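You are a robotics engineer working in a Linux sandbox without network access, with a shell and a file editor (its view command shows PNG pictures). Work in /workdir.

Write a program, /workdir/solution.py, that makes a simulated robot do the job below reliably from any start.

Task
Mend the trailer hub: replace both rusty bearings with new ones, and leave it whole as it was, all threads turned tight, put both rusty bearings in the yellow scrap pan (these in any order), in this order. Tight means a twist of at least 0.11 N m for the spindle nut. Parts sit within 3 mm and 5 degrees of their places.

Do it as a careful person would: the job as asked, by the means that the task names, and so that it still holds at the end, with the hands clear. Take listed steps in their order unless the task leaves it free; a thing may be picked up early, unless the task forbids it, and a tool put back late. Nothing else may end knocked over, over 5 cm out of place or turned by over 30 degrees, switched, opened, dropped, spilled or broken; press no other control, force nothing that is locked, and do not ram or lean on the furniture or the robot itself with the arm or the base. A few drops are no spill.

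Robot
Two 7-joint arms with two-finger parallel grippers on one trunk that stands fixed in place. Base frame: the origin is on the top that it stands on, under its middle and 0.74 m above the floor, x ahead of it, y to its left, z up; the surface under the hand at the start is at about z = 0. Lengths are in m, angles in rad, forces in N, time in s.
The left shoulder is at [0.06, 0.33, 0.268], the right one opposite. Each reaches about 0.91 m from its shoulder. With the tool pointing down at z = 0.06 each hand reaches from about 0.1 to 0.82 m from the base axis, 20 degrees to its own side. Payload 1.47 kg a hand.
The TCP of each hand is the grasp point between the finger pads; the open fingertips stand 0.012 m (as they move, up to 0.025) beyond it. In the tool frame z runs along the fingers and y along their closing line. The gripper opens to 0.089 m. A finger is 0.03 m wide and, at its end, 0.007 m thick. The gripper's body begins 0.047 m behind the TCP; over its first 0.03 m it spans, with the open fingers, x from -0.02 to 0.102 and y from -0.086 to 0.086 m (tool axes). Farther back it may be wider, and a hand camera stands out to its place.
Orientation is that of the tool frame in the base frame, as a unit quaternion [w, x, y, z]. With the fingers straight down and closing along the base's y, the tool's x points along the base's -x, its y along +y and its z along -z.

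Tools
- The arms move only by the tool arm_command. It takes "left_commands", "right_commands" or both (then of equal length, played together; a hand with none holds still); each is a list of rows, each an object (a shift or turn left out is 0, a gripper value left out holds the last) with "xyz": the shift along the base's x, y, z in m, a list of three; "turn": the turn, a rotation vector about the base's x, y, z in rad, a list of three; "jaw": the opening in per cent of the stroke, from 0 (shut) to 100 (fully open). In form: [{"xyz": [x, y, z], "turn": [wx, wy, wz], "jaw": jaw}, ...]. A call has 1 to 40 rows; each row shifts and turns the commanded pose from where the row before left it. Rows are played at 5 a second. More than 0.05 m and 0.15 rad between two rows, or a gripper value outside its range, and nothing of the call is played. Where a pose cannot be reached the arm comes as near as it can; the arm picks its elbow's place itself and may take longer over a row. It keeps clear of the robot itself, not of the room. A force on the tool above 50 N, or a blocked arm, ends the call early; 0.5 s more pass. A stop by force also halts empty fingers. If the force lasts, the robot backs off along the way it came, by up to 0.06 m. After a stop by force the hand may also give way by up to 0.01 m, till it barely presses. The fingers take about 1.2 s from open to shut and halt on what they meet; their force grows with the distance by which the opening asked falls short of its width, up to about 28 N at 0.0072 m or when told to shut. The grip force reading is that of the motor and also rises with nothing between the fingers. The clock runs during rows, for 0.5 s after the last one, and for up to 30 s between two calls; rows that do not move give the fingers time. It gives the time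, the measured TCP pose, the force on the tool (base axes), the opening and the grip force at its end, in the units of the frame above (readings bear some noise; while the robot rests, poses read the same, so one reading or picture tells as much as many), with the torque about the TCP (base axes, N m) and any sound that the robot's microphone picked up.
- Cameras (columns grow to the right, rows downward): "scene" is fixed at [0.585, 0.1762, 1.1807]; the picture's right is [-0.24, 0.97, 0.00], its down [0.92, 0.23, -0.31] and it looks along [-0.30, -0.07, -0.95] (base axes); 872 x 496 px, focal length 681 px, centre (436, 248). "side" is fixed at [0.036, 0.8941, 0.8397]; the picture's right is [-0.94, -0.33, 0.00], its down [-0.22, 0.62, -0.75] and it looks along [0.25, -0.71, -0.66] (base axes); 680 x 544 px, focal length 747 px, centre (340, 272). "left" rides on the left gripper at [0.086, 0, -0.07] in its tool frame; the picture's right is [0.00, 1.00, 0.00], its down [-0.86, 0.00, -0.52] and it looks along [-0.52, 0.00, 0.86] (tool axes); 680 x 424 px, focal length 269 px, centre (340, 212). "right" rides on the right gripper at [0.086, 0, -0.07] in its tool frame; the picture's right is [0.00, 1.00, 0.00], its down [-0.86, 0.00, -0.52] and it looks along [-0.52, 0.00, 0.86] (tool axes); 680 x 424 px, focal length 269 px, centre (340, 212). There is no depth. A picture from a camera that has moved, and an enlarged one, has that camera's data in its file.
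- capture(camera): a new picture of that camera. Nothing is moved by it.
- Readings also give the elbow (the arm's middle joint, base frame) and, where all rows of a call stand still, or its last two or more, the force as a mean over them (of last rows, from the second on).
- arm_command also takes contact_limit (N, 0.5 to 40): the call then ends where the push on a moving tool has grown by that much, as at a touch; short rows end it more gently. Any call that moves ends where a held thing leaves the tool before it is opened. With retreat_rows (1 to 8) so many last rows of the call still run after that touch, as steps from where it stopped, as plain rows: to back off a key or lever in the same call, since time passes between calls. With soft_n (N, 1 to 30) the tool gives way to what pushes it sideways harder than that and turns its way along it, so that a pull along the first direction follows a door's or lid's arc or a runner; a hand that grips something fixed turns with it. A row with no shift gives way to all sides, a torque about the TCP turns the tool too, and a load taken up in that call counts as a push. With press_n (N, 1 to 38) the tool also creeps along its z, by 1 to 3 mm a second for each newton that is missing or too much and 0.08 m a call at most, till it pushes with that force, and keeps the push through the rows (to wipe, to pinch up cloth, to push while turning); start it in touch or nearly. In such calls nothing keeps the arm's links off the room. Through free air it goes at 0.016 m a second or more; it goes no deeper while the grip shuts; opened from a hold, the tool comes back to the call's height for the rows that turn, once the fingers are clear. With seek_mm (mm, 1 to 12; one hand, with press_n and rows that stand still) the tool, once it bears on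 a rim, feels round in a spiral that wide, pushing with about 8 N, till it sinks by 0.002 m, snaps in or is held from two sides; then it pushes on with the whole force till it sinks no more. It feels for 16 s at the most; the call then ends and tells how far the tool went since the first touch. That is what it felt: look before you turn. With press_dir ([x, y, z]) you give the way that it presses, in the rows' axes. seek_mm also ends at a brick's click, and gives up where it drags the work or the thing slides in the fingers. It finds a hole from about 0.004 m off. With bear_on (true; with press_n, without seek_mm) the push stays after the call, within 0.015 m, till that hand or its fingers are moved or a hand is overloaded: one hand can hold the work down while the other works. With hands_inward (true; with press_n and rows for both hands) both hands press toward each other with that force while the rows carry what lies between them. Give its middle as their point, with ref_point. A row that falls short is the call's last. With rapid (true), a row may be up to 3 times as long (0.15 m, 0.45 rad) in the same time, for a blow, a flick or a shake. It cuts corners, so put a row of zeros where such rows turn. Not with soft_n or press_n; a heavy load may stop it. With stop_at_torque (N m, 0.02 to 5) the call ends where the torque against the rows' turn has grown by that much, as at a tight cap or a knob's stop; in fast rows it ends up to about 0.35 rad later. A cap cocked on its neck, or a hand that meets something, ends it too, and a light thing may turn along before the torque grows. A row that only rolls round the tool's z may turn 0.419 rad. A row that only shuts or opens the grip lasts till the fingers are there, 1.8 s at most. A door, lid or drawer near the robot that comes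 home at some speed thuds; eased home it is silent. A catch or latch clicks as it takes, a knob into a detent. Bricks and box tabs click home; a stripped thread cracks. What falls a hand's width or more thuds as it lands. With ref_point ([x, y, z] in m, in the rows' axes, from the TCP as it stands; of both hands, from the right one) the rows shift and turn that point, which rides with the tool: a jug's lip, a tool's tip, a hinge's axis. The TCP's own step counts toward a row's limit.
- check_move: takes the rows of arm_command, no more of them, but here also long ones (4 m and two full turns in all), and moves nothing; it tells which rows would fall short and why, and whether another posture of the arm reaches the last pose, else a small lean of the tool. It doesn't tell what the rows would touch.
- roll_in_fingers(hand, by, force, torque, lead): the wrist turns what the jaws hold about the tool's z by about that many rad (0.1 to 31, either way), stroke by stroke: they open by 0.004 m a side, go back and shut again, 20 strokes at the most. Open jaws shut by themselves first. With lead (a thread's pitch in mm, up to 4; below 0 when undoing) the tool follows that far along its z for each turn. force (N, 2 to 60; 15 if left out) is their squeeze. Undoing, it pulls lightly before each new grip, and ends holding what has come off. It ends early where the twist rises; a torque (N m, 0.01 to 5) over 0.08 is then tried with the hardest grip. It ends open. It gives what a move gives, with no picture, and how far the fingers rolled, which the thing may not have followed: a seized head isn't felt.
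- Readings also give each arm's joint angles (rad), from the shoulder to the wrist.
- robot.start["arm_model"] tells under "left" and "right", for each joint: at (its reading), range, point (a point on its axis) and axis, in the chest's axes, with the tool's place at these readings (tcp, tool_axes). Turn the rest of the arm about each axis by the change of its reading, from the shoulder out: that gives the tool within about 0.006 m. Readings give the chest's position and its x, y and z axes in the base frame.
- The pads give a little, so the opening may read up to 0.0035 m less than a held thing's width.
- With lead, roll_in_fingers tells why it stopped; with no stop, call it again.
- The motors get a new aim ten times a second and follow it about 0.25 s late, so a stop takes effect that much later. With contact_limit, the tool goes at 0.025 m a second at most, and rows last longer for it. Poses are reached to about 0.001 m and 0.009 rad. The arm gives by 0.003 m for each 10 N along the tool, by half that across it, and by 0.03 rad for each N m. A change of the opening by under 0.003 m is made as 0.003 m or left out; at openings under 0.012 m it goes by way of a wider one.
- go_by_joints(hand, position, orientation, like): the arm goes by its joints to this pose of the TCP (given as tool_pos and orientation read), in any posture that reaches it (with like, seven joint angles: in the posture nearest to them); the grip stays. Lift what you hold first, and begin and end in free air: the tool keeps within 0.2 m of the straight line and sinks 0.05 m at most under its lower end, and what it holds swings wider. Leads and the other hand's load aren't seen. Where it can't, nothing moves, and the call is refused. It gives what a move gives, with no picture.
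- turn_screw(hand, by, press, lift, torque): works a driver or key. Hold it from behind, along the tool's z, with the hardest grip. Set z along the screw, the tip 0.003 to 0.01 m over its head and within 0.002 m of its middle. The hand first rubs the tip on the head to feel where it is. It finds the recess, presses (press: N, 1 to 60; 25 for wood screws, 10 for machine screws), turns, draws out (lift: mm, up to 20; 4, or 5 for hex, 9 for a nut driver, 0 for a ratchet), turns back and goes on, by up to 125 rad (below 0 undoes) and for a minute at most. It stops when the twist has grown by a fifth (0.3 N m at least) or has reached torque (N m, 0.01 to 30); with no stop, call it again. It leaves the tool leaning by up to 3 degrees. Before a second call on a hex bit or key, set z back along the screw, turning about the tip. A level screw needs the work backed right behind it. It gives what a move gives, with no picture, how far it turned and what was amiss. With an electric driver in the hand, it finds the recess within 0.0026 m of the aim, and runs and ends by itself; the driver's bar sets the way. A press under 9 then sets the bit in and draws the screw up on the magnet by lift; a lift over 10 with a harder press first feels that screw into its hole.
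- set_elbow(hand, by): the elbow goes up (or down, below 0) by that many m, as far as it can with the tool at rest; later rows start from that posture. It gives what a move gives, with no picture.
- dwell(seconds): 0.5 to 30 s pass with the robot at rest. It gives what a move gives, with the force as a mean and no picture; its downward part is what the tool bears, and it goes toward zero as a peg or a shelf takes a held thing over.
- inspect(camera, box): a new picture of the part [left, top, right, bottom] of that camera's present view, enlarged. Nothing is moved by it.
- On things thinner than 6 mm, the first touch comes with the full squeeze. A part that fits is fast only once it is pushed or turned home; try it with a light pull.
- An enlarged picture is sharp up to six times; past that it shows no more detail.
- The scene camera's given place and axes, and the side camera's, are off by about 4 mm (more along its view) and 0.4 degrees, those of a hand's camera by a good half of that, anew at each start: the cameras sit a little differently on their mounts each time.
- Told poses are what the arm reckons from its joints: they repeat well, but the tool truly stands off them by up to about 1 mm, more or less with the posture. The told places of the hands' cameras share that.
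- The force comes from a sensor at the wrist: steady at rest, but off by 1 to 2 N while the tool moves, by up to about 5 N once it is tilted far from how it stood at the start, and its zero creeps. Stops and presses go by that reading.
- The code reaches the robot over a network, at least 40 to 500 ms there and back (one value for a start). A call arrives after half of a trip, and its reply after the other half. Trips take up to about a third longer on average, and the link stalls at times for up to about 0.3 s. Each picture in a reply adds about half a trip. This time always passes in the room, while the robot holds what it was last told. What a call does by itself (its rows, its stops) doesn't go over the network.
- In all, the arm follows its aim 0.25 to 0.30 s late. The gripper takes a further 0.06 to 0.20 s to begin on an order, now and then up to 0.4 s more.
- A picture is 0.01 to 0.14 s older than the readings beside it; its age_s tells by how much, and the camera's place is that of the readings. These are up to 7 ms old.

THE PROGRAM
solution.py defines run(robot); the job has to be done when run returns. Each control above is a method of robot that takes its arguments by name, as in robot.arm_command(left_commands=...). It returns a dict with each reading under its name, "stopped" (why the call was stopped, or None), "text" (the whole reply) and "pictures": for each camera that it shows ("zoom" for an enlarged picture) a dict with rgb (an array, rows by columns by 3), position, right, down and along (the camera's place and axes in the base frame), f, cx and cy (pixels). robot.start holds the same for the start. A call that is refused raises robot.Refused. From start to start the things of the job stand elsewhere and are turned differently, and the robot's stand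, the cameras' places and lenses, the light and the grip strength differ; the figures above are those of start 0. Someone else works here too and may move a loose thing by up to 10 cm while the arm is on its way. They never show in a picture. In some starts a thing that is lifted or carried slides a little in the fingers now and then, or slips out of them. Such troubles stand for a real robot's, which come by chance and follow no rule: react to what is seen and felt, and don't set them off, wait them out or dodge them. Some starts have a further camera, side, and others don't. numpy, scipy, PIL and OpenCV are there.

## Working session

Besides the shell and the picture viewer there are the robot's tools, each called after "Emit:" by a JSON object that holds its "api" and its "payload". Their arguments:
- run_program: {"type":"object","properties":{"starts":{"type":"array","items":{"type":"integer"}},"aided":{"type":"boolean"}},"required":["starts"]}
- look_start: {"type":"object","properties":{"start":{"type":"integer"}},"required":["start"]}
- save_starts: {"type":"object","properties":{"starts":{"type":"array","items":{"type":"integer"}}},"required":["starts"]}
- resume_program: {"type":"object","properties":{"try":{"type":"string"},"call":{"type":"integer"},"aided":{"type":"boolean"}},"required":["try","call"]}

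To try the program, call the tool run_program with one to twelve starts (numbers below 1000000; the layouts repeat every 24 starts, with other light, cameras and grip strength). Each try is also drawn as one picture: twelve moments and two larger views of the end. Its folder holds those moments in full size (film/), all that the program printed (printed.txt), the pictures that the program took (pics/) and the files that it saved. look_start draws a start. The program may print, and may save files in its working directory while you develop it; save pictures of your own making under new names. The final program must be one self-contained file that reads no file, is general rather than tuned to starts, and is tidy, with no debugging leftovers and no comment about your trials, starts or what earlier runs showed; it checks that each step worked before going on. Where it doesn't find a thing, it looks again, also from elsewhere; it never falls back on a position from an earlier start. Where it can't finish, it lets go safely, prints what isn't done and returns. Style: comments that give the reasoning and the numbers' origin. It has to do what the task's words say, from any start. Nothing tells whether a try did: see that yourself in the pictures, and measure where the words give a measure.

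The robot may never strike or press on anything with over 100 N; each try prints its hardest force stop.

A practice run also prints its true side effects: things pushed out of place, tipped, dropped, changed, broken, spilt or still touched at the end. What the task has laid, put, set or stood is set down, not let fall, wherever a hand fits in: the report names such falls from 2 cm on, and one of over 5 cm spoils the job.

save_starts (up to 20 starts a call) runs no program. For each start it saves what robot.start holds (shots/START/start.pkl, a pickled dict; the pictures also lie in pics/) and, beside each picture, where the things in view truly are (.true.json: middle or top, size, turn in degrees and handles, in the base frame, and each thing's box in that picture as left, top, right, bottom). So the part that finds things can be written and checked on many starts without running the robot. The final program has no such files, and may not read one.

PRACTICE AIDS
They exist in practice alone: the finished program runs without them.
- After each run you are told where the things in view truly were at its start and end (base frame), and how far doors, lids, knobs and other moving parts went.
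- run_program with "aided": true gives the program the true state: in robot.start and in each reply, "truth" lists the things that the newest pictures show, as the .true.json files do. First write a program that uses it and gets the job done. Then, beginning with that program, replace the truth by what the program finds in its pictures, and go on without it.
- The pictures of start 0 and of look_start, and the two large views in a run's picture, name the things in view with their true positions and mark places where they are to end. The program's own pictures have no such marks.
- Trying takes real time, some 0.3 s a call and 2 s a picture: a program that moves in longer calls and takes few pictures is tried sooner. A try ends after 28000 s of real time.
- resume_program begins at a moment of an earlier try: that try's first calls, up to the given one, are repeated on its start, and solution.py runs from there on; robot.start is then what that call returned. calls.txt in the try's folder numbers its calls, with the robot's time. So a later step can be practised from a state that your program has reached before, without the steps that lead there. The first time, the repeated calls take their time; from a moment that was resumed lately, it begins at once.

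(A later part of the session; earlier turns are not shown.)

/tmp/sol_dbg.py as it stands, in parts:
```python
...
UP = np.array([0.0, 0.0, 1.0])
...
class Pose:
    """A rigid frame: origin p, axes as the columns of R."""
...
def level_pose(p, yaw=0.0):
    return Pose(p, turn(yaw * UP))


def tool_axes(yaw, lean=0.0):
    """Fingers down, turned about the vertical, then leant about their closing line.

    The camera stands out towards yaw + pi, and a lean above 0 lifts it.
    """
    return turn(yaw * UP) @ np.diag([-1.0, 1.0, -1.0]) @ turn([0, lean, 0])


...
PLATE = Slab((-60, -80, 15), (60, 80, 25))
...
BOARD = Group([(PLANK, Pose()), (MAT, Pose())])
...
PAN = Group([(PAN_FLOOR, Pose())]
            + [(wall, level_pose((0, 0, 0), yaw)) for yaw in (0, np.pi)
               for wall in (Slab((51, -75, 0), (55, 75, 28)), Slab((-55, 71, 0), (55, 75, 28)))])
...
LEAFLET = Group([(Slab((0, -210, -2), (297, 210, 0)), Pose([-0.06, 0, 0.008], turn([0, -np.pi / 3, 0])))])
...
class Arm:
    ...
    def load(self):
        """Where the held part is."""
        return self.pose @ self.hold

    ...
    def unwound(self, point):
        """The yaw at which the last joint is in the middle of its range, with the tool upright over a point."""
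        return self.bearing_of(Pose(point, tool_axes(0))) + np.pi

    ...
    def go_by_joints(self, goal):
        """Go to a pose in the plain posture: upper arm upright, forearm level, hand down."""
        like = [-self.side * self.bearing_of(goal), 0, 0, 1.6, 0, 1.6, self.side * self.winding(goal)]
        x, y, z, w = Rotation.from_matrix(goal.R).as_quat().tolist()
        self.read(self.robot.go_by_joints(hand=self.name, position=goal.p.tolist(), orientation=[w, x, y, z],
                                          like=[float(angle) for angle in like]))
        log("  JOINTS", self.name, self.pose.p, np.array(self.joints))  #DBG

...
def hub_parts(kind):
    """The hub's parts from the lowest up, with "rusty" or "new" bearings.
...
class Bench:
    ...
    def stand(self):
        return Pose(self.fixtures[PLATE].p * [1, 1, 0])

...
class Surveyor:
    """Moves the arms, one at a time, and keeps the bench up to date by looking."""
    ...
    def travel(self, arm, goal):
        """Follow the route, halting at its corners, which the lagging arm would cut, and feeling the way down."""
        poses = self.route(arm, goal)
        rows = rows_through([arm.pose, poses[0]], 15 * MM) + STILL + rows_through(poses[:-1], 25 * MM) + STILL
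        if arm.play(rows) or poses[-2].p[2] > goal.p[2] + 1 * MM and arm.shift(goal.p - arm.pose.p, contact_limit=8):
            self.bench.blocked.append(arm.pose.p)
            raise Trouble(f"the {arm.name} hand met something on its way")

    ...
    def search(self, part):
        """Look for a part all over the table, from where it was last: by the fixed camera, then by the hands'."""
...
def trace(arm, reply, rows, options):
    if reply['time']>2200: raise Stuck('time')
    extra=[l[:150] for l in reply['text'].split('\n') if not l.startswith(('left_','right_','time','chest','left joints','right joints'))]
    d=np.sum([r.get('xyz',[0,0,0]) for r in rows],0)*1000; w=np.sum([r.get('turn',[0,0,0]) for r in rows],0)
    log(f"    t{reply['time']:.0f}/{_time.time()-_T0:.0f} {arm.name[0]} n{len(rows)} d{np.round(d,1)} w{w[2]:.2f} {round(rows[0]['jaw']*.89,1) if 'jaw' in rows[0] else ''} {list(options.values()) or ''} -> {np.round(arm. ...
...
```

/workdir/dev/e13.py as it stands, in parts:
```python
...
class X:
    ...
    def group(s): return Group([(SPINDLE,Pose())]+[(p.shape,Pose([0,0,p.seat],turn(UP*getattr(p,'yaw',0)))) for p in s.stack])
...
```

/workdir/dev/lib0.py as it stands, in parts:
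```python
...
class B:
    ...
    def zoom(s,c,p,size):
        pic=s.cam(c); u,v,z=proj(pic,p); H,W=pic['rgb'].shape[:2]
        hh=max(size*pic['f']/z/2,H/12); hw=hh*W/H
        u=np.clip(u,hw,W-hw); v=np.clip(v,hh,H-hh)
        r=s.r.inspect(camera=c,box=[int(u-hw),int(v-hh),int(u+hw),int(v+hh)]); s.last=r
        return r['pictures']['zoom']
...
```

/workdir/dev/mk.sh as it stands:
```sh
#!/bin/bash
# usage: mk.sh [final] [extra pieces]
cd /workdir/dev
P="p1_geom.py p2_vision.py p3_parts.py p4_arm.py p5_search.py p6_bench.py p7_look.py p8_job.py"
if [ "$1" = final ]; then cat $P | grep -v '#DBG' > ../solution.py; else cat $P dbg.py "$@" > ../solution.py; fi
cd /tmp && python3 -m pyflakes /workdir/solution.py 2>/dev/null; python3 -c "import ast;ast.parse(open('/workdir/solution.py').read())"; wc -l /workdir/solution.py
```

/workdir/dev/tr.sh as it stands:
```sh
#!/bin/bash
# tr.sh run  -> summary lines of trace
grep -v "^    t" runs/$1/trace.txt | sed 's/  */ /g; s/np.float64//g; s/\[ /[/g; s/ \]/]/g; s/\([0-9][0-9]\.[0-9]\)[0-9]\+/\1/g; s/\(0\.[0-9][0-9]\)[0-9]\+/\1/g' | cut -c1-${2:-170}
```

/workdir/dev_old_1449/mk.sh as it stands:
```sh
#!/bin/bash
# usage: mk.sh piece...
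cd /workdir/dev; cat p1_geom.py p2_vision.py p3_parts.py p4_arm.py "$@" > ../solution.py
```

View /tmp/m.png

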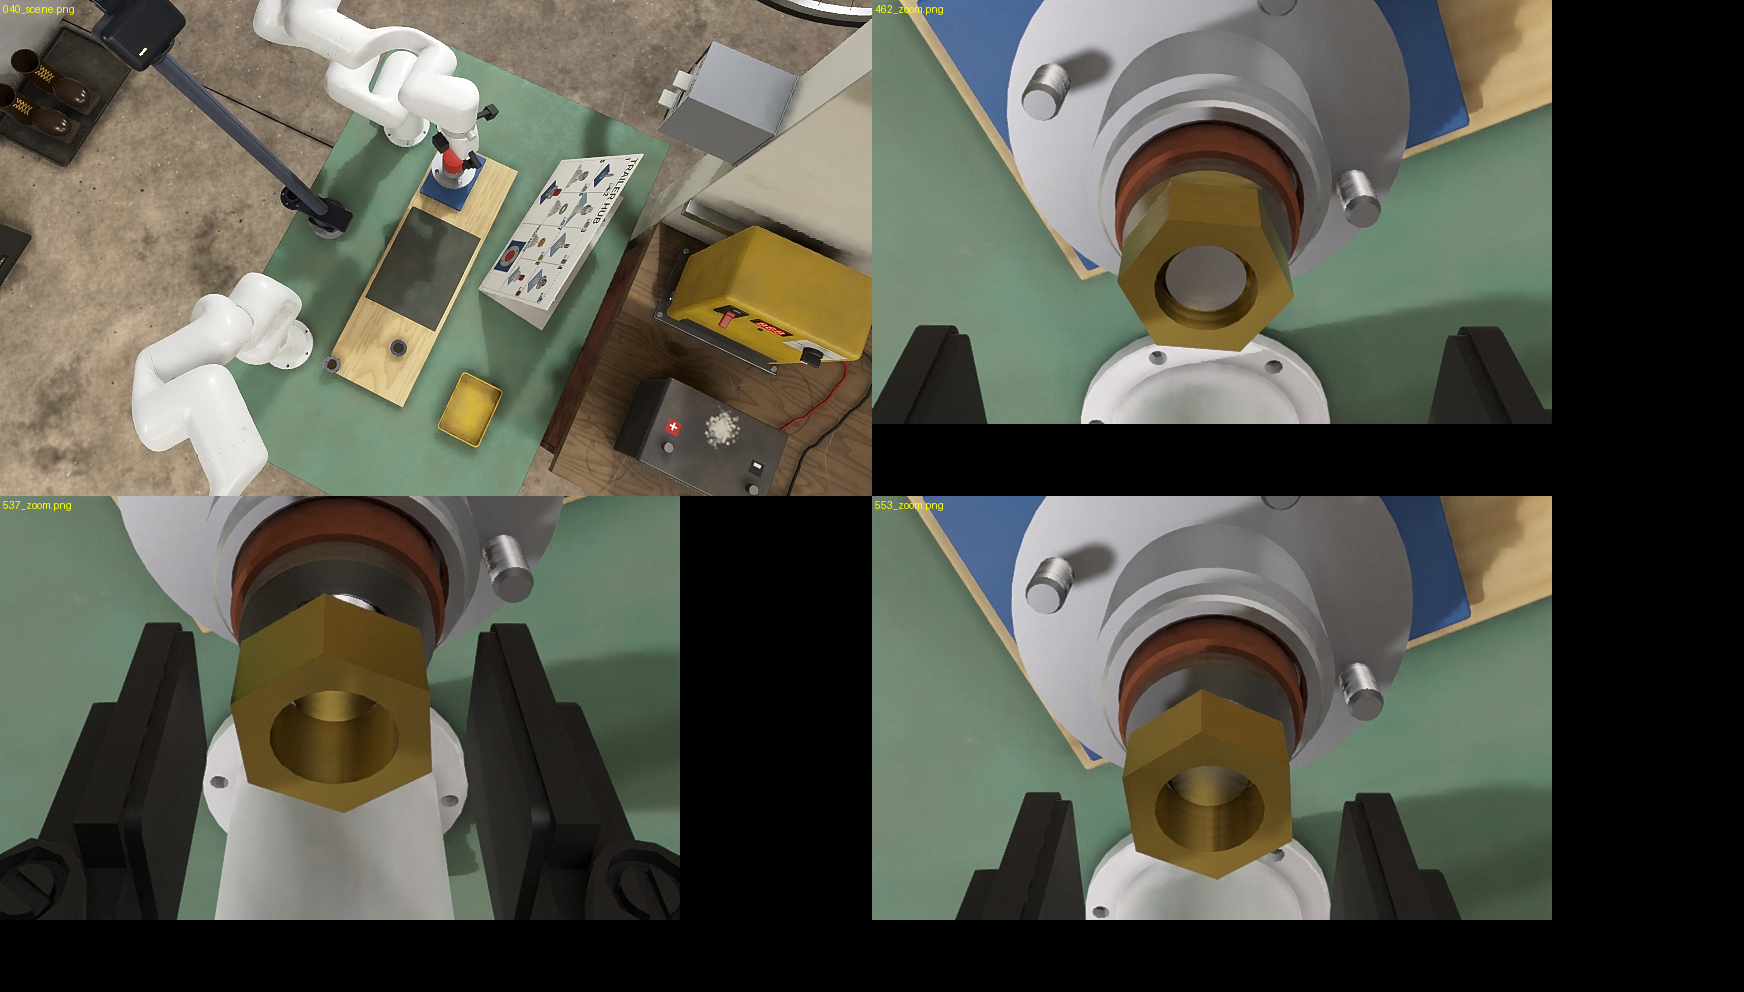

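```bash
cd /workdir; cat dev/tools.py; cat /tmp/t13.py; python3 - <<'E'
import json,glob
for f in sorted(glob.glob('/workdir/runs/027_start30/pics/*zoom.json'))[6:26]:
    j=json.load(open(f)); print(f[-13:],{k:(v if k in('position','f','cx','cy') else '') for k,v in j.items()})
E
```

```text
import json,glob,sys,pickle
from PIL import Image
np.set_printoptions(precision=4, suppress=True, linewidth=170)
def loadpic(f):
    d=json.load(open(f[:-4]+'.json')); d['rgb']=np.array(Image.open(f).convert('RGB')); return d
def draw(view,bodies,others=(),gamma=0.7,scale=1,colour=(0,255,0)):
    im=(255*(view.rgb/255.)**gamma).astype('u1')
    im=cv2.resize(im,None,fx=scale,fy=scale,interpolation=cv2.INTER_CUBIC)
    for sh,po in bodies:
        e=seen_edges(view,sh,po,list(others)+[b for b in bodies if b[0] is not sh])
        for u,v in (view.project(po.to_world(e[:,:3]))+.5)*scale-.5:
            cv2.circle(im,(int(u*16),int(v*16)),10,colour,-1,cv2.LINE_AA,4)
    return im
def sheet(ims,cols,f='pics/z.png',maxw=2000):
    h=max(i.shape[0] for i in ims); w=max(i.shape[1] for i in ims)
    W=np.zeros((h*((len(ims)+cols-1)//cols),w*cols,3),'u1')
    for j,i in enumerate(ims): W[(j//cols)*h:(j//cols)*h+i.shape[0],(j%cols)*w:(j%cols)*w+i.shape[1]]=i
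    if W.shape[1]>maxw: W=cv2.resize(W,None,fx=maxw/W.shape[1],fy=maxw/W.shape[1],interpolation=cv2.INTER_AREA)
    cv2.imwrite(f,W[...,::-1])
def surveys():
    out={}
    for f in sorted(glob.glob('runs/02[34]_start*/survey.pkl')): out[int(f.split('start')[1].split('/')[0])]=f
    return out
def survey(f):
    d,T=pickle.load(open(f,'rb')); V={}
    for k,(pic,h) in d.items(): V[k]=View(pic,Mount(.004,.007),*((Pose(h[0],h[1]),h[2]) if h else ()))
    return V,T
import os; os.chdir('/workdir')
for f in ('p1_geom','p2_vision','p3_parts','p4_arm','p5_search','p6_bench','tools'): exec(open(f'dev/{f}.py').read())
import time
b=Bench(); b.fixtures={PLATE:Pose([.239,.2495,0]),BOARD:Pose([.2805,-.0013,0]),PAN:Pose([.543,-.271,0]),LEAFLET:level_pose([.51,.219,0],.078)}
b.stack=hub_parts('rusty')
for p in b.stack: p.pose=Pose(b.stand.p+p.seat*UP)
fs=sorted(glob.glob('runs/025_start26/pics/*.png'))[:16]; print(fs)
part=hub_parts('new')[0]
f=[f for f in fs if 'zoom' in f][6]; print(f)
v=View(loadpic(f),Mount(.004,.007)); t=time.time()
for sc,q in sightings(v,part,np.array([.28,0,.02]),b.ground(),b.bodies(BOARD,PLATE,PAN)): print(round(sc,2),q.p,q.tilt)
print(time.time()-t); t=time.time(); b.relief(.015); print(time.time()-t)
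044_zoom.json {'position': [0.432, -0.2353, 1.5288], 'right': '', 'down': '', 'along': '', 'f': 2373.5, 'cx': 487.5, 'cy': 170.7, 'age_s': ''}
049_zoom.json {'position': [0.3555, 0.1307, 0.1983], 'right': '', 'down': '', 'along': '', 'f': 726.8, 'cx': 340.0, 'cy': 232.2, 'age_s': ''}
052_zoom.json {'position': [0.2826, 0.0467, 0.1671], 'right': '', 'down': '', 'along': '', 'f': 735.6, 'cx': 335.9, 'cy': 232.5, 'age_s': ''}
057_zoom.json {'position': [0.432, -0.2353, 1.5288], 'right': '', 'down': '', 'along': '', 'f': 2338.7, 'cx': 156.8, 'cy': 11.7, 'age_s': ''}
058_zoom.json {'position': [0.432, -0.2353, 1.5288], 'right': '', 'down': '', 'along': '', 'f': 2395.3, 'cx': 712.0, 'cy': 280.0, 'age_s': ''}
059_zoom.json {'position': [0.432, -0.2353, 1.5288], 'right': '', 'down': '', 'along': '', 'f': 2300.3, 'cx': 653.0, 'cy': -153.4, 'age_s': ''}
066_zoom.json {'position': [0.1872, -0.3393, 0.2007], 'right': '', 'down': '', 'along': '', 'f': 727.4, 'cx': 341.4, 'cy': 235.0, 'age_s': ''}
076_zoom.json {'position': [0.432, -0.2353, 1.5288], 'right': '', 'down': '', 'along': '', 'f': 2434.5, 'cx': 324.2, 'cy': 496.0, 'age_s': ''}
077_zoom.json {'position': [0.432, -0.2353, 1.5288], 'right': '', 'down': '', 'along': '', 'f': 2267.3, 'cx': 318.6, 'cy': -314.3, 'age_s': ''}
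078_zoom.json {'position': [0.432, -0.2353, 1.5288], 'right': '', 'down': '', 'along': '', 'f': 2395.3, 'cx': -6.0, 'cy': 336.0, 'age_s': ''}
079_zoom.json {'position': [0.432, -0.2353, 1.5288], 'right': '', 'down': '', 'along': '', 'f': 2320.4, 'cx': 875.8, 'cy': -46.5, 'age_s': ''}
081_zoom.json {'position': [0.432, -0.2353, 1.5288], 'right': '', 'down': '', 'along': '', 'f': 2454.7, 'cx': 548.7, 'cy': 602.6, 'age_s': ''}
082_zoom.json {'position': [0.432, -0.2353, 1.5288], 'right': '', 'down': '', 'along': '', 'f': 2320.4, 'cx': 19.4, 'cy': -54.2, 'age_s': ''}
083_zoom.json {'position': [0.432, -0.2353, 1.5288], 'right': '', 'down': '', 'along': '', 'f': 2233.2, 'cx': 818.3, 'cy': -428.9, 'age_s': ''}
084_zoom.json {'position': [0.432, -0.2353, 1.5288], 'right': '', 'down': '', 'along': '', 'f': 2517.1, 'cx': 160.7, 'cy': 823.9, 'age_s': ''}
085_zoom.json {'position': [0.432, -0.2353, 1.5288], 'right': '', 'down': '', 'along': '', 'f': 2250.1, 'cx': 182.4, 'cy': -379.5, 'age_s': ''}
087_zoom.json {'position': [0.432, -0.2353, 1.5288], 'right': '', 'down': '', 'along': '', 'f': 2395.3, 'cx': -148.0, 'cy': 270.0, 'age_s': ''}
088_zoom.json {'position': [0.432, -0.2353, 1.5288], 'right': '', 'down': '', 'along': '', 'f': 2250.1, 'cx': 1039.1, 'cy': -372.0, 'age_s': ''}
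089_zoom.json {'position': [0.432, -0.2353, 1.5288], 'right': '', 'down': '', 'along': '', 'f': 2538.6, 'cx': 383.0, 'cy': 932.6, 'age_s': ''}
090_zoom.json {'position': [0.432, -0.2353, 1.5288], 'right': '', 'down': '', 'along': '', 'f': 2200.1, 'cx': 485.6, 'cy': -415.2, 'age_s': ''}
```

```bash
cd /workdir; grep -h "check " runs/02[567]_start*/trace.txt | grep "\[ *0.42" | cut -c1-330; echo; grep -h "check " runs/02[567]_start*/trace.txt | grep -o "(row [0-9]*: [^;]*" | sed 's/row [0-9]*//' | sort | uniq -c; grep -h -B3 "fell short" runs/027_start27/trace.txt | cut -c1-400; python3 - <<'E'
import re,glob,numpy as np
J=[]
for f in glob.glob('/workdir/runs/027_start*/trace.txt'):
    for l in open(f):
        m=re.search(r' ([lr]) n\d+ .* j\[([^]]*)\]',l)
        if m: J.append([float(x) for x in m.group(2).split()])
J=np.array(J); print(J.min(0),J.max(0))
E
```

```text
     36 (: joint 1 at its end (1 is at the shoulder)
      3 (: joint 1, 7 at its end (1 is at the shoulder)
      2 (: joint 2, 7 at its end (1 is at the shoulder)
      1 (: joint 4 at its end (1 is at the shoulder)
      3 (: joint 6 at its end (1 is at the shoulder)
      9 (: joint 6, 7 at its end (1 is at the shoulder)
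      2 (: the arm is stretched
    135 (: the arm would meet the other arm
     51 (: the arm would meet the robot's body
  CHOSE left [ 0.34  -0.141  0.05 ] yaw 2.17 tilt 0.0 cost 0.5
    t965/1169 l n40 d[ -74.2 -687.5 -284.5] w-0.90   -> [344.  -88.  115.9] hd2.24 F[ 0.2 -0.1  0.3] T-0.01 w73.6 j[ 2.9 -0.9 -1.7  2.  -1.   1.2  0.7] 
    t967/1170 l n4 d[ -5.9 -54.3  -0. ] w-0.07   -> [ 340.6 -126.2  116.1] hd2.19 F[ 0.2 -0.4  0.4] T-0.02 w73.6 j[ 3.1 -1.2 -1.6  1.8 -1.2  1.5  0.8] ['left hand out of reach, approached as far as the arm can: row 3 (row 3: joint 1 at its end (1 is at the shoulder); short by 0.017 m and 0.017 rad)']
TROUBLE the left hand fell short of its place
[-2.  -1.7 -1.8  0.4 -2.6 -1.6 -2.8] [3.1 1.4 2.8 3.1 2.7 2.2 2.7]
```

```bash
cd /workdir; cat > /tmp/ex.py <<'E'


def run(robot):
    s=Surveyor(robot)
    s.bench.fixtures={PLATE:Pose([.24,.25,0]),BOARD:Pose([.28,0,0]),PAN:Pose([.54,-.27,0]),LEAFLET:level_pose([.51,.219,0],0)}
    s.bench.stack=hub_parts('rusty')
    for p in s.bench.stack: p.pose=Pose(s.bench.stand.p+p.seat*UP)
    L,R=s.arms
    y0=robot.start['left_tool_pos'][0]
    P={0.3434:[0.42,0.6,0.4],0.2837:[0.30,0.56,0.36]}.get(y0,[0.28,0.52,0.32])
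    print(P)
    s.travel(R,Pose([0.3,-0.6,0.4],tool_axes(np.pi)))
    rest=Pose(P,tool_axes(L.unwound(np.array(P))))
    aside=Pose([0.1,0.68,0.4],tool_axes(L.unwound(np.array([0.1,0.68,0.4]))))
    rng=np.random.default_rng(1)
    def reset():
        for g in (rest,aside):
            try: s.travel(L,g)
            except Trouble as e: print('  reset',e)
        j=np.round(L.joints,1); L.go_by_joints(aside); s.travel(L,rest); print('   reset',j,np.round(L.joints,1))
    reset()
    for i in range(14):
        out=[]
        for k in range(2):
            p=np.array([rng.uniform(.2,.35),rng.uniform(-.28,.12),0.1]); 
            for g in (Pose(p,tool_axes(L.unwound(p)+rng.uniform(-.6,.6))),Pose([.24,.25,.22],tool_axes(2.7))):
                try: s.travel(L,g)
                except Trouble as e: print('  ',e)
                out.append(np.round(L.joints,1)[[0,1,2,4]])
        print(i,*out,L.contorted)
        if L.contorted: reset()
        else: s.travel(L,rest)
E
cd dev; ./mk.sh /tmp/ex.py
```

```text
1831 /workdir/solution.py
```

Emit:
{"api": "run_program", "payload": {"starts": [35,1,26], "aided": true}}

```text
start 35: the program ran to its end; ended at 463 s after 115 calls; force stops 0; side effects: none; picture: runs/031_start35/film.png
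truly, at the start (base frame, m): new blue bearing middle [0.254, -0.128, 0.026], turned -29.0 degrees; new blue bearing middle [0.16, -0.234, 0.019], turned 76.0 degrees; hub body middle [0.24, 0.25, 0.1], turned -90.0 degrees; dust cap middle [0.24, 0.25, 0.144], turned -90.0 degrees; yellow scrap pan inside top [0.54, -0.27, 0.004], turned -90.0 degrees; hub board middle [0.28, 0.0, 0.009], turned -90.0 degrees; yellow scrap pan middle [0.54, -0.27, 0.014], turned -90.0 degrees; hub leaflet middle [0.559, 0.22, 0.133], turned -97.0 degrees
truly, at the end (base frame, m): new blue bearing middle [0.254, -0.128, 0.026], turned -29.0 degrees; new blue bearing middle [0.16, -0.234, 0.019], turned 76.0 degrees; hub body middle [0.24, 0.25, 0.1], turned -90.0 degrees; dust cap middle [0.24, 0.25, 0.144], turned -90.0 degrees; yellow scrap pan inside top [0.54, -0.27, 0.004], turned -90.0 degrees
[0.3, 0.56, 0.36]
   reset [-1.6 -0.4  0.1  1.9  0.   1.6 -0. ] [-1.1 -0.5  0.2  2.1  0.1  1.5 -0.1]
0 [-0.2 -0.5  1.1  0.7] [-0.3 -1.2  0.5  0.4] [-1.2 -0.8  2.1  0.8] [-0.2 -1.2  0.5  0.4] False
1 [-1.2 -0.6  2.1  0.6] [-0.1 -1.2  0.4  0.4] [-0.  -0.5  1.2  0.7] [-0.1 -1.1  0.4  0.4] False
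2 [ 0.  -0.3  1.   0.4] [-0.1 -1.1  0.4  0.3] [-1.3 -0.7  2.3  0.6] [-0.  -1.1  0.3  0.3] False
3 [-1.  -0.6  2.1  0.6] [ 0.  -1.1  0.3  0.3] [-0.8 -0.4  1.9  0.5] [ 0.  -1.1  0.3  0.3] False
4 [ 0.1  0.1  0.8 -0.1] [ 0.1 -1.1  0.3  0.2] [ 0.5  0.7  0.9 -0.6] [-1.7  1.4  2.5 -0.6] True
   reset [-2.6  1.3  2.4  1.8 -0.9  2.3  1. ] [-1.1 -0.5  0.2  2.1  0.1  1.5 -0.1]
5 [-1.1 -1.   2.   0.9] [-0.3 -1.2  0.5  0.5] [-0.8 -0.8  1.7  0.9] [-0.3 -1.2  0.5  0.4] False
6 [-0.5 -0.7  1.6  0.9] [-0.3 -1.2  0.5  0.4] [-0.4 -0.9  1.5  1. ] [-0.2 -1.2  0.5  0.4] False
7 [-1.1 -0.8  2.   0.9] [-0.2 -1.2  0.4  0.4] [-0.8 -0.6  1.8  0.8] [-0.2 -1.2  0.4  0.4] False
8 [-0.1 -0.7  1.2  0.8] [-0.1 -1.2  0.4  0.4] [-1.3 -0.8  2.1  0.8] [-0.1 -1.2  0.4  0.4] False
9 [-1.1 -0.9  2.1  0.8] [-0.1 -1.2  0.4  0.3] [-0.3 -0.2  1.1  0.3] [-0.1 -1.2  0.4  0.3] False
10 [-1.2 -0.9  2.2  0.8] [-0.1 -1.1  0.4  0.3] [-0.1 -0.2  1.   0.2] [-0.1 -1.1  0.4  0.3] False
11 [-0.4 -0.4  1.5  0.6] [-0.1 -1.1  0.4  0.3] [ 0.5  0.8  0.9 -0.7] [-0.1 -1.1  0.4  0.3] False
12 [ 0.1  0.5  1.  -0.6] [-0.1 -1.1  0.4  0.3] [-0.2 -0.5  1.4  0.7] [-0.  -1.1  0.3  0.3] False
13 [-0.1 -0.2  0.9  0.2] [ 0.  -1.1  0.3  0.3] [ 0.2 -0.3  0.8  0.3] [ 0.  -1.1  0.3  0.3] False

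start 1: the program ran to its end; ended at 506 s after 117 calls; force stops 0; side effects: none; picture: runs/031_start1/film.png
truly, at the start (base frame, m): new blue bearing middle [0.254, -0.175, 0.024], turned 45.0 degrees; new blue bearing middle [0.246, -0.062, 0.026], turned 108.0 degrees; hub body middle [0.24, 0.25, 0.1], turned -90.0 degrees; dust cap middle [0.24, 0.25, 0.144], turned -90.0 degrees; yellow scrap pan inside top [0.54, -0.27, 0.004], turned -90.0 degrees; hub leaflet middle [0.532, 0.238, 0.133], turned -82.0 degrees; axle stand middle [0.24, 0.25, 0.085], turned -90.0 degrees; hub board middle [0.28, 0.0, 0.009], turned -90.0 degrees
truly, at the end (base frame, m): new blue bearing middle [0.254, -0.175, 0.024], turned 45.0 degrees; new blue bearing middle [0.246, -0.062, 0.026], turned 108.0 degrees; hub body middle [0.24, 0.25, 0.1], turned -90.0 degrees; dust cap middle [0.24, 0.25, 0.144], turned -90.0 degrees; yellow scrap pan inside top [0.54, -0.27, 0.004], turned -90.0 degrees
[0.42, 0.6, 0.4]
   reset [-0.3 -0.7 -0.7  1.9 -0.4  1.7  0.5] [-1.  -0.1  0.3  1.6  0.   1.6 -0. ]
0 [-0.2 -0.5  1.   0.6] [-0.2 -1.2  0.5  0.4] [-1.2 -0.8  2.1  0.7] [-0.2 -1.2  0.4  0.4] False
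1 [ 0.1  0.5  1.  -0.6] [-1.8  1.3  2.6 -0.6] [-1.   0.4  2.1 -0.5] [-1.8  1.3  2.6 -0.6] True
   reset [-2.7  1.2  2.4  1.8 -0.9  2.1  0.9] [-1.  -0.1  0.3  1.6  0.   1.6 -0. ]
2 [-0.2 -0.5  1.3  0.7] [-0.2 -1.2  0.5  0.4] [-1.2 -0.9  2.1  0.8] [-0.2 -1.2  0.4  0.4] False
3 [-1.  -0.6  2.1  0.7] [-0.  -1.1  0.3  0.3] [-0.8 -0.4  1.9  0.6] [ 0.  -1.1  0.3  0.3] False
4 [ 0.1  0.1  0.7 -0.1] [ 0.1 -1.1  0.2  0.2] [ 0.5  0.7  0.9 -0.6] [ 0.1 -1.1  0.3  0.2] False
5 [ 0.6  0.7  0.7 -0.5] [ 0.1 -1.1  0.2  0.2] [ 0.   0.2  0.9 -0.2] [ 0.1 -1.1  0.2  0.2] False
6 [ 0.3  0.1  0.9 -0.1] [ 0.1 -1.1  0.2  0.2] [ 0.1 -0.2  1.1  0.2] [ 0.1 -1.1  0.2  0.2] False
7 [ 0.5  0.5  0.7 -0.4] [ 0.2 -1.1  0.2  0.2] [ 0.3  0.2  0.8 -0.2] [ 0.2 -1.1  0.2  0.2] False
8 [ 0.4 -0.3  0.7  0.3] [ 0.2 -1.1  0.2  0.1] [ 0.6  0.6  0.6 -0.4] [ 0.2 -1.1  0.2  0.2] False
9 [ 0.7  0.7  0.7 -0.5] [ 0.2 -1.1  0.1  0.1] [ 0.3 -0.1  0.5  0.1] [ 0.2 -1.1  0.1  0.1] False
10 [ 0.9  0.8  0.6 -0.5] [ 0.3 -1.1  0.1  0.1] [ 0.4 -0.1  0.4  0.1] [ 0.3 -1.1  0.1  0.1] False
11 [ 0.5 -0.   0.7  0. ] [ 0.3 -1.1  0.1  0.1] [ 0.7  0.7  0.5 -0.3] [ 0.3 -1.1  0.1  0.1] False
12 [ 0.6  0.4  0.4 -0.2] [ 0.4 -1.1  0.   0. ] [ 0.5 -0.1  0.7  0.1] [ 0.4 -1.1  0.   0. ] False
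13 [ 0.5 -0.1  0.2  0.1] [ 0.4 -1.1 -0.  -0. ] [ 0.8 -0.2  0.2  0.1] [ 0.4 -1.1 -0.  -0. ] False

start 26: the program ran to its end; ended at 453 s after 114 calls; force stops 0; side effects: none; picture: runs/031_start26/film.png
truly, at the start (base frame, m): new blue bearing middle [0.328, -0.108, 0.026], turned -158.0 degrees; new blue bearing middle [0.208, -0.092, 0.026], turned 151.0 degrees; hub body middle [0.24, 0.25, 0.1], turned -90.0 degrees; dust cap middle [0.24, 0.25, 0.144], turned -90.0 degrees; yellow scrap pan inside top [0.54, -0.27, 0.004], turned -90.0 degrees; axle stand middle [0.24, 0.25, 0.085], turned -90.0 degrees; hub leaflet middle [0.544, 0.214, 0.133], turned -85.0 degrees; hub board middle [0.28, 0.0, 0.009], turned -90.0 degrees; yellow scrap pan middle [0.54, -0.27, 0.014], turned -90.0 degrees
truly, at the end (base frame, m): new blue bearing middle [0.328, -0.108, 0.026], turned -158.0 degrees; new blue bearing middle [0.208, -0.092, 0.026], turned 151.0 degrees; hub body middle [0.24, 0.25, 0.1], turned -90.0 degrees; dust cap middle [0.24, 0.25, 0.144], turned -90.0 degrees; yellow scrap pan inside top [0.54, -0.27, 0.004], turned -90.0 degrees; axle stand middle [0.24, 0.25, 0.085], turned -90.0 degrees
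[0.28, 0.52, 0.32]
   reset [-0.7 -0.5 -0.6  1.9 -0.3  1.6  0.3] [-1.  -0.7  0.2  2.3  0.1  1.5 -0.2]
0 [-0.2 -0.5  1.   0.7] [-0.2 -1.2  0.5  0.4] [-1.2 -0.8  2.1  0.8] [-0.2 -1.2  0.5  0.4] False
1 [-1.1 -0.6  2.1  0.7] [-0.1 -1.2  0.4  0.4] [-0.1 -0.6  1.2  0.7] [-0.1 -1.2  0.4  0.4] False
2 [-0.1 -0.4  1.1  0.5] [-0.1 -1.1  0.4  0.3] [-1.2 -0.8  2.3  0.7] [-0.  -1.1  0.3  0.3] False
3 [-1.  -0.7  2.1  0.7] [-0.  -1.1  0.3  0.3] [-0.7 -0.5  1.8  0.6] [-0.  -1.1  0.3  0.3] False
4 [-0.1  0.1  0.9 -0.1] [-0.  -1.1  0.3  0.3] [-1.1 -0.7  2.2  0.7] [ 0.  -1.1  0.3  0.3] False
5 [ 0.5  0.8  0.9 -0.7] [-1.8  1.4  2.5 -0.6] [-0.2  0.3  1.2 -0.4] [-1.8  1.4  2.5 -0.6] True
   reset [-2.6  1.3  2.4  1.8 -0.9  2.2  1. ] [-1.1 -0.7  0.2  2.3  0.2  1.5 -0.2]
6 [-0.5 -0.8  1.6  1. ] [-0.3 -1.2  0.5  0.5] [-0.4 -1.   1.5  1.1] [-0.3 -1.2  0.5  0.5] False
7 [-1.  -1.   1.9  1. ] [-0.3 -1.2  0.5  0.5] [-0.7 -0.8  1.7  0.9] [-0.3 -1.2  0.5  0.5] False
8 [-0.2 -0.9  1.3  1. ] [-0.3 -1.2  0.5  0.4] [-1.2 -0.9  2.   0.9] [-0.2 -1.2  0.5  0.4] False
9 [-1.  -1.   2.   0.9] [-0.2 -1.2  0.4  0.4] [-0.5 -0.3  1.3  0.5] [-0.2 -1.2  0.4  0.4] False
10 [-1.2 -1.   2.1  0.9] [-0.2 -1.2  0.4  0.4] [-0.4 -0.3  1.2  0.4] [-0.2 -1.2  0.4  0.4] False
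11 [-0.4 -0.7  1.5  0.9] [-0.2 -1.2  0.4  0.4] [-1.4 -0.9  2.2  0.7] [-0.1 -1.2  0.4  0.4] False
12 [-1.2 -0.5  2.2  0.6] [-0.  -1.1  0.3  0.3] [-0.2 -0.5  1.4  0.7] [-0.  -1.1  0.3  0.3] False
13 [-0.1 -0.2  0.9  0.2] [ 0.  -1.1  0.3  0.3] [ 0.2 -0.3  0.8  0.3] [ 0.  -1.1  0.3  0.3] False
```

```bash
cd /workdir; for s in 26 27 29 1 34; do echo "== $s"; dev/tr.sh 027_start$s 120 | grep "PRESS\|TIGHTEN\|SANK\|ON THREAD\|PULL\|TROUBLE" | tr '\n' ';' | sed 's/PRESS/P/g; s/TIGHTEN/T/g'; echo; done
```

```text
== 26
PULL 2.8 0.0;PULL 5.4 0.1;PULL 8.3 1.0;PULL 11.9 1.0;PULL 0.5 7.2;ON THREAD? 6.7;ON THREAD? 0.29;SANK new inner bearing True -0.8;SANK spacer True -0.5;SANK hub body True -0.1;SANK new outer bearing True -0.6;SANK washer True -1.1;SANK spindle nut True 7.6;ON THREAD? 8.799999999999999;T 0.14 [0.3 1. 0.2] 2.727;T 0.09 [0.1 0.8 0.3] 2.708;T -0.08 [-0.1 -0.6 1.] 2.692;T -0.07 [-0.4 -0.6 1.2] 2.679;T -0.08 [-0.5 -0.4 1.4] 2.663;T -0.06 [-0.4 -0.8 1.3] 2.646;T -0.04 [-0.6 -0.6 1.4] 2.636;T -0.01 [0.8 -0.8 0.2] 2.622;T -0.05 [-0.6 -0.8 1.1] 2.605;T -0.02 [-0.6 -0.5 1.1] 2.59;T -0.04 [-0.3 -0.6 1.4] 2.574;T -0.01 [0. -0.2 1.4] 2.559;T 0.23 [-0.5 1.2 0.] -2.745;SANK dust cap True 1.2;P [-0.3 0.6 6.7] 1.2;P [-1.2 0.9 8.9] 1.1;P [-2.1 1.5 11.6] 1.1;P [-3.9 2.1 14.1] 1.0;P [-5.6 3.1 15.1] -0.1;
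== 27
PULL 3.1 0.0;PULL 5.2 0.3;PULL 8.1 0.9;PULL 12.4 1.0;PULL 0.6 6.8;ON THREAD? 6.5;ON THREAD? 0.8;SANK new inner bearing True -0.5;SANK spacer True -0.9;SANK hub body True -0.7;TROUBLE the left hand fell short of its place;SANK new outer bearing True -0.4;SANK washer True -0.3;SANK spindle nut True 8.0;ON THREAD? 6.1000000000000005;T 0.1 [-0.5 0.1 0.1] -2.824;T 0.12 [-0.5 0. 0.] -2.838;T 0.11 [-0.4 0. 0.] -2.853;T 0.12 [-0.1 0.4 0.2] -2.867;T 0.13 [-0.1 0. 0.2] -2.879;T 0.14 [-0.2 -0.1 0.2] -2.897;T 0.15 [-0.1 -0.1 0.1] -2.909;T 0.14 [-0.1 0. 0.3] -2.929;T 0.15 [-0.2 0. 0.1] -2.941;T 0.17 [-0.1 -0.1 0.1] -2.953;T 0.17 [0. 0.1 0.] -2.971;T 0.17 [0.1 -0.3 -0.1] -2.985;T 0.13 [-0.3 -0.6 -0.1] -2.979;T 0.17 [-0.1 -0.1 0.] -2.997;T 0.18 [-0.1 0. -0.3] -3.012;T 0.16 [-0.2 -0.3 -0.2] -3.027;T 0.19 [-0.2 0.1 -0.4] -3.04;T 0.17 [-0.2 -0.1 -0.5] -3.056;T 0.15 [-0.3 -0.1 -0.3] -3.07;T 0.18 [-0.3 -0.3 -0.2] -3.084;T 0.4 [-0.1 -0.4 -0.3] -3.094;SANK dust cap True 1.1;P [-0.2 -0.2 6.2] 1.0;P [-1. -0.3 8.2] 0.9;P [-2.1 -0.4 10.4] 0.9;P [-3.4 -0.3 12.7] 0.7;P [-4.6 -0.4 13.6] -0.4;P [-4.7 -0.4 15.3] -0.4;
== 29
PULL 2.7 0.0;PULL 5.2 0.4;PULL 8.8 0.9;PULL 12.6 0.9;PULL 0.4 7.2;ON THREAD? 4.4;ON THREAD? 3.4;ON THREAD? 0.5;TROUBLE the spacer left the fingers;SANK new inner bearing True -0.4;TROUBLE the spacer left the fingers;SANK spacer True -0.9;SANK hub body True -0.4;TROUBLE the new outer bearing is not where it was;SANK new outer bearing True -0.7;SANK washer True -0.2;SANK spindle nut True 7.6;ON THREAD? 6.3;T 0.04 [1.3 -1.2 0.] 2.704;T -0.01 [-0.9 0.3 0.1] 2.688;T 0.02 [-0.7 0.5 0.2] 2.671;T 0.08 [1.2 -0.9 0.] 2.661;T 0.08 [1. -1. -0.1] 2.644;T 0.08 [1.2 -1.1 -0.1] 2.628;T -0.02 [-1.1 0.2 0.] 2.613;T 0.0 [-1.6 0.8 0.8] 2.599;T 0.12 [0. 0. 0.3] 2.582;T 0.12 [1. -1.2 -0.1] 2.57;T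 0.13 [1.3 -1.2 0.1] 2.553;T 0.09 [0.5 -1.5 0.1] 2.539;T 0.18 [-0.6 1.2 1.1] -2.763;T 0.07 [-1.2 0.1 0.6] -2.782;T 0.03 [0.8 -1.7 0.3] -2.796;T 0.06 [-0.8 0.4 0.6] -2.81;T -0.01 [-0.4 -0.5 0.4] -2.824;T 0.13 [1.1 -0.9 0.2] -2.839;T 0.08 [-1.1 0.5 1.] -2.855;T 0.15 [-0.7 -0.5 0.4] -2.867;T 0.16 [1.2 -0.7 -0.1] -2.885;T 0.17 [0.7 -0.5 0.1] -2.897;T 0.21 [0.4 -0.4 0.1] -2.915;SANK dust cap True 0.8;P [-0.2 0. 4.6] 0.8;P [-0.7 1.1 8.5] 0.6;P [-2.1 1.8 11.1] 0.6;P [-3.1 2.5 13.3] 0.6;P [-4.8 1. 15.2] 0.5;
== 1
PULL 2.9 0.1;PULL 7.0 0.9;PULL 9.7 0.9;PULL 0.5 5.9;ON THREAD? 5.3999999999999995;ON THREAD? 0.6;TROUBLE the washer left the fingers;SANK new inner bearing True -0.1;SANK spacer True -0.1;SANK hub body True -0.4;TROUBLE the new outer bearing left the fingers;SANK new outer bearing True -0.7;SANK washer True -0.4;SANK spindle nut True 8.0;ON THREAD? 5.8999999999999995;T 0.05 [-0.8 1.2 0.5] 2.909;T 0.12 [1.4 -0.5 -0.2] 2.893;T 0.11 [1.3 -0.5 -0.2] 2.879;T 0.1 [0.6 -0.7 -0.3] 2.861;T 0.04 [-1.2 0.8 0.1] 2.853;T 0.15 [1.2 -0.1 -0.4] 2.836;T 0.14 [1.3 -1. -0.5] 2.82;T 0.13 [0.4 -0.7 -0.4] 2.806;T 0.04 [-1.1 0.9 0.8] 2.792;T 0.15 [1.3 -0.4 -0.3] 2.777;T 0.16 [0.3 0.7 0.2] 2.761;T 0.13 [0.6 -0.6 -0.2] 2.747;T 0.14 [1.2 -1.4 0.3] 2.741;T 0.08 [-1.6 0.8 1.5] 2.722;T 0.09 [-0.3 -0.6 0.4] 2.708;T 0.22 [0. 0. 0.5] 2.694;SANK dust cap True 0.9;P [-2. 2. 8.1] 0.8;P [-1.2 2.1 9.8] 0.8;P [-2.2 2.6 12.3] 0.7;P [-2.8 1.2 13.9] 0.6;P [-5.9 3.8 15.7] -0.3;
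== 34
PULL 3.0 0.0;PULL 5.5 0.6;PULL 9.1 1.1;PULL 14.9 1.1;PULL 17.1 1.2;PULL 0.4 8.8;ON THREAD? 6.9;ON THREAD? 0.39;TROUBLE the new inner bearing left the fingers;SANK new inner bearing True -0.6;SANK spacer True -0.0;SANK hub body True -0.4;SANK new outer bearing True 0.1;SANK washer True -0.6;SANK spindle nut True 7.8;ON THREAD? 5.7;T 0.09 [1.4 -1. -0.1] 2.653;T 0.09 [1.4 -1.1 -0.1] 2.636;T 0.07 [-0.6 0.3 0.4] 2.622;T 0.13 [0.6 0.2 0.] 2.603;T 0.12 [1.1 -1. -0.1] 2.595;T 0.1 [-0.4 1.1 0.7] 2.58;T 0.06 [-0.2 0.1 0.1] 2.564;T 0.06 [-0.7 0.4 0.3] 2.549;T 0.15 [0.9 -1.1 0.] 2.534;T 0.05 [-0.4 0. 0.2] 2.52;T 0.14 [0.9 -1.2 0.] 2.505;T 0.17 [1.4 -1.1 -0.1] 2.488;T 0.16 [0.8 -0.7 -0.4] -2.759;T 0.17 [-1. 1.1 0.4] -2.773;T 0.16 [-1. 1. 0.7] -2.79;T 0.04 [-0.6 -1.2 -0.3] -2.804;T 0.15 [0.5 -1. -0.1] -2.816;T 0.22 [-0.7 1. 0.6] -2.83;SANK dust cap True 0.5;P [-1.6 0.4 7.2] 0.8;P [-1. 0.5 8.8] 0.8;P [-1.8 1.2 11.] 0.7;P [-2.7 1.9 13.3] 0.7;P [-4.4 2.3 16.5] 0.6;P [-5.2 2.8 17.7] 0.5;P [-5. 2.6 17.5] 0.4;TROUBLE the rusty inner bearing left the fingers;
```

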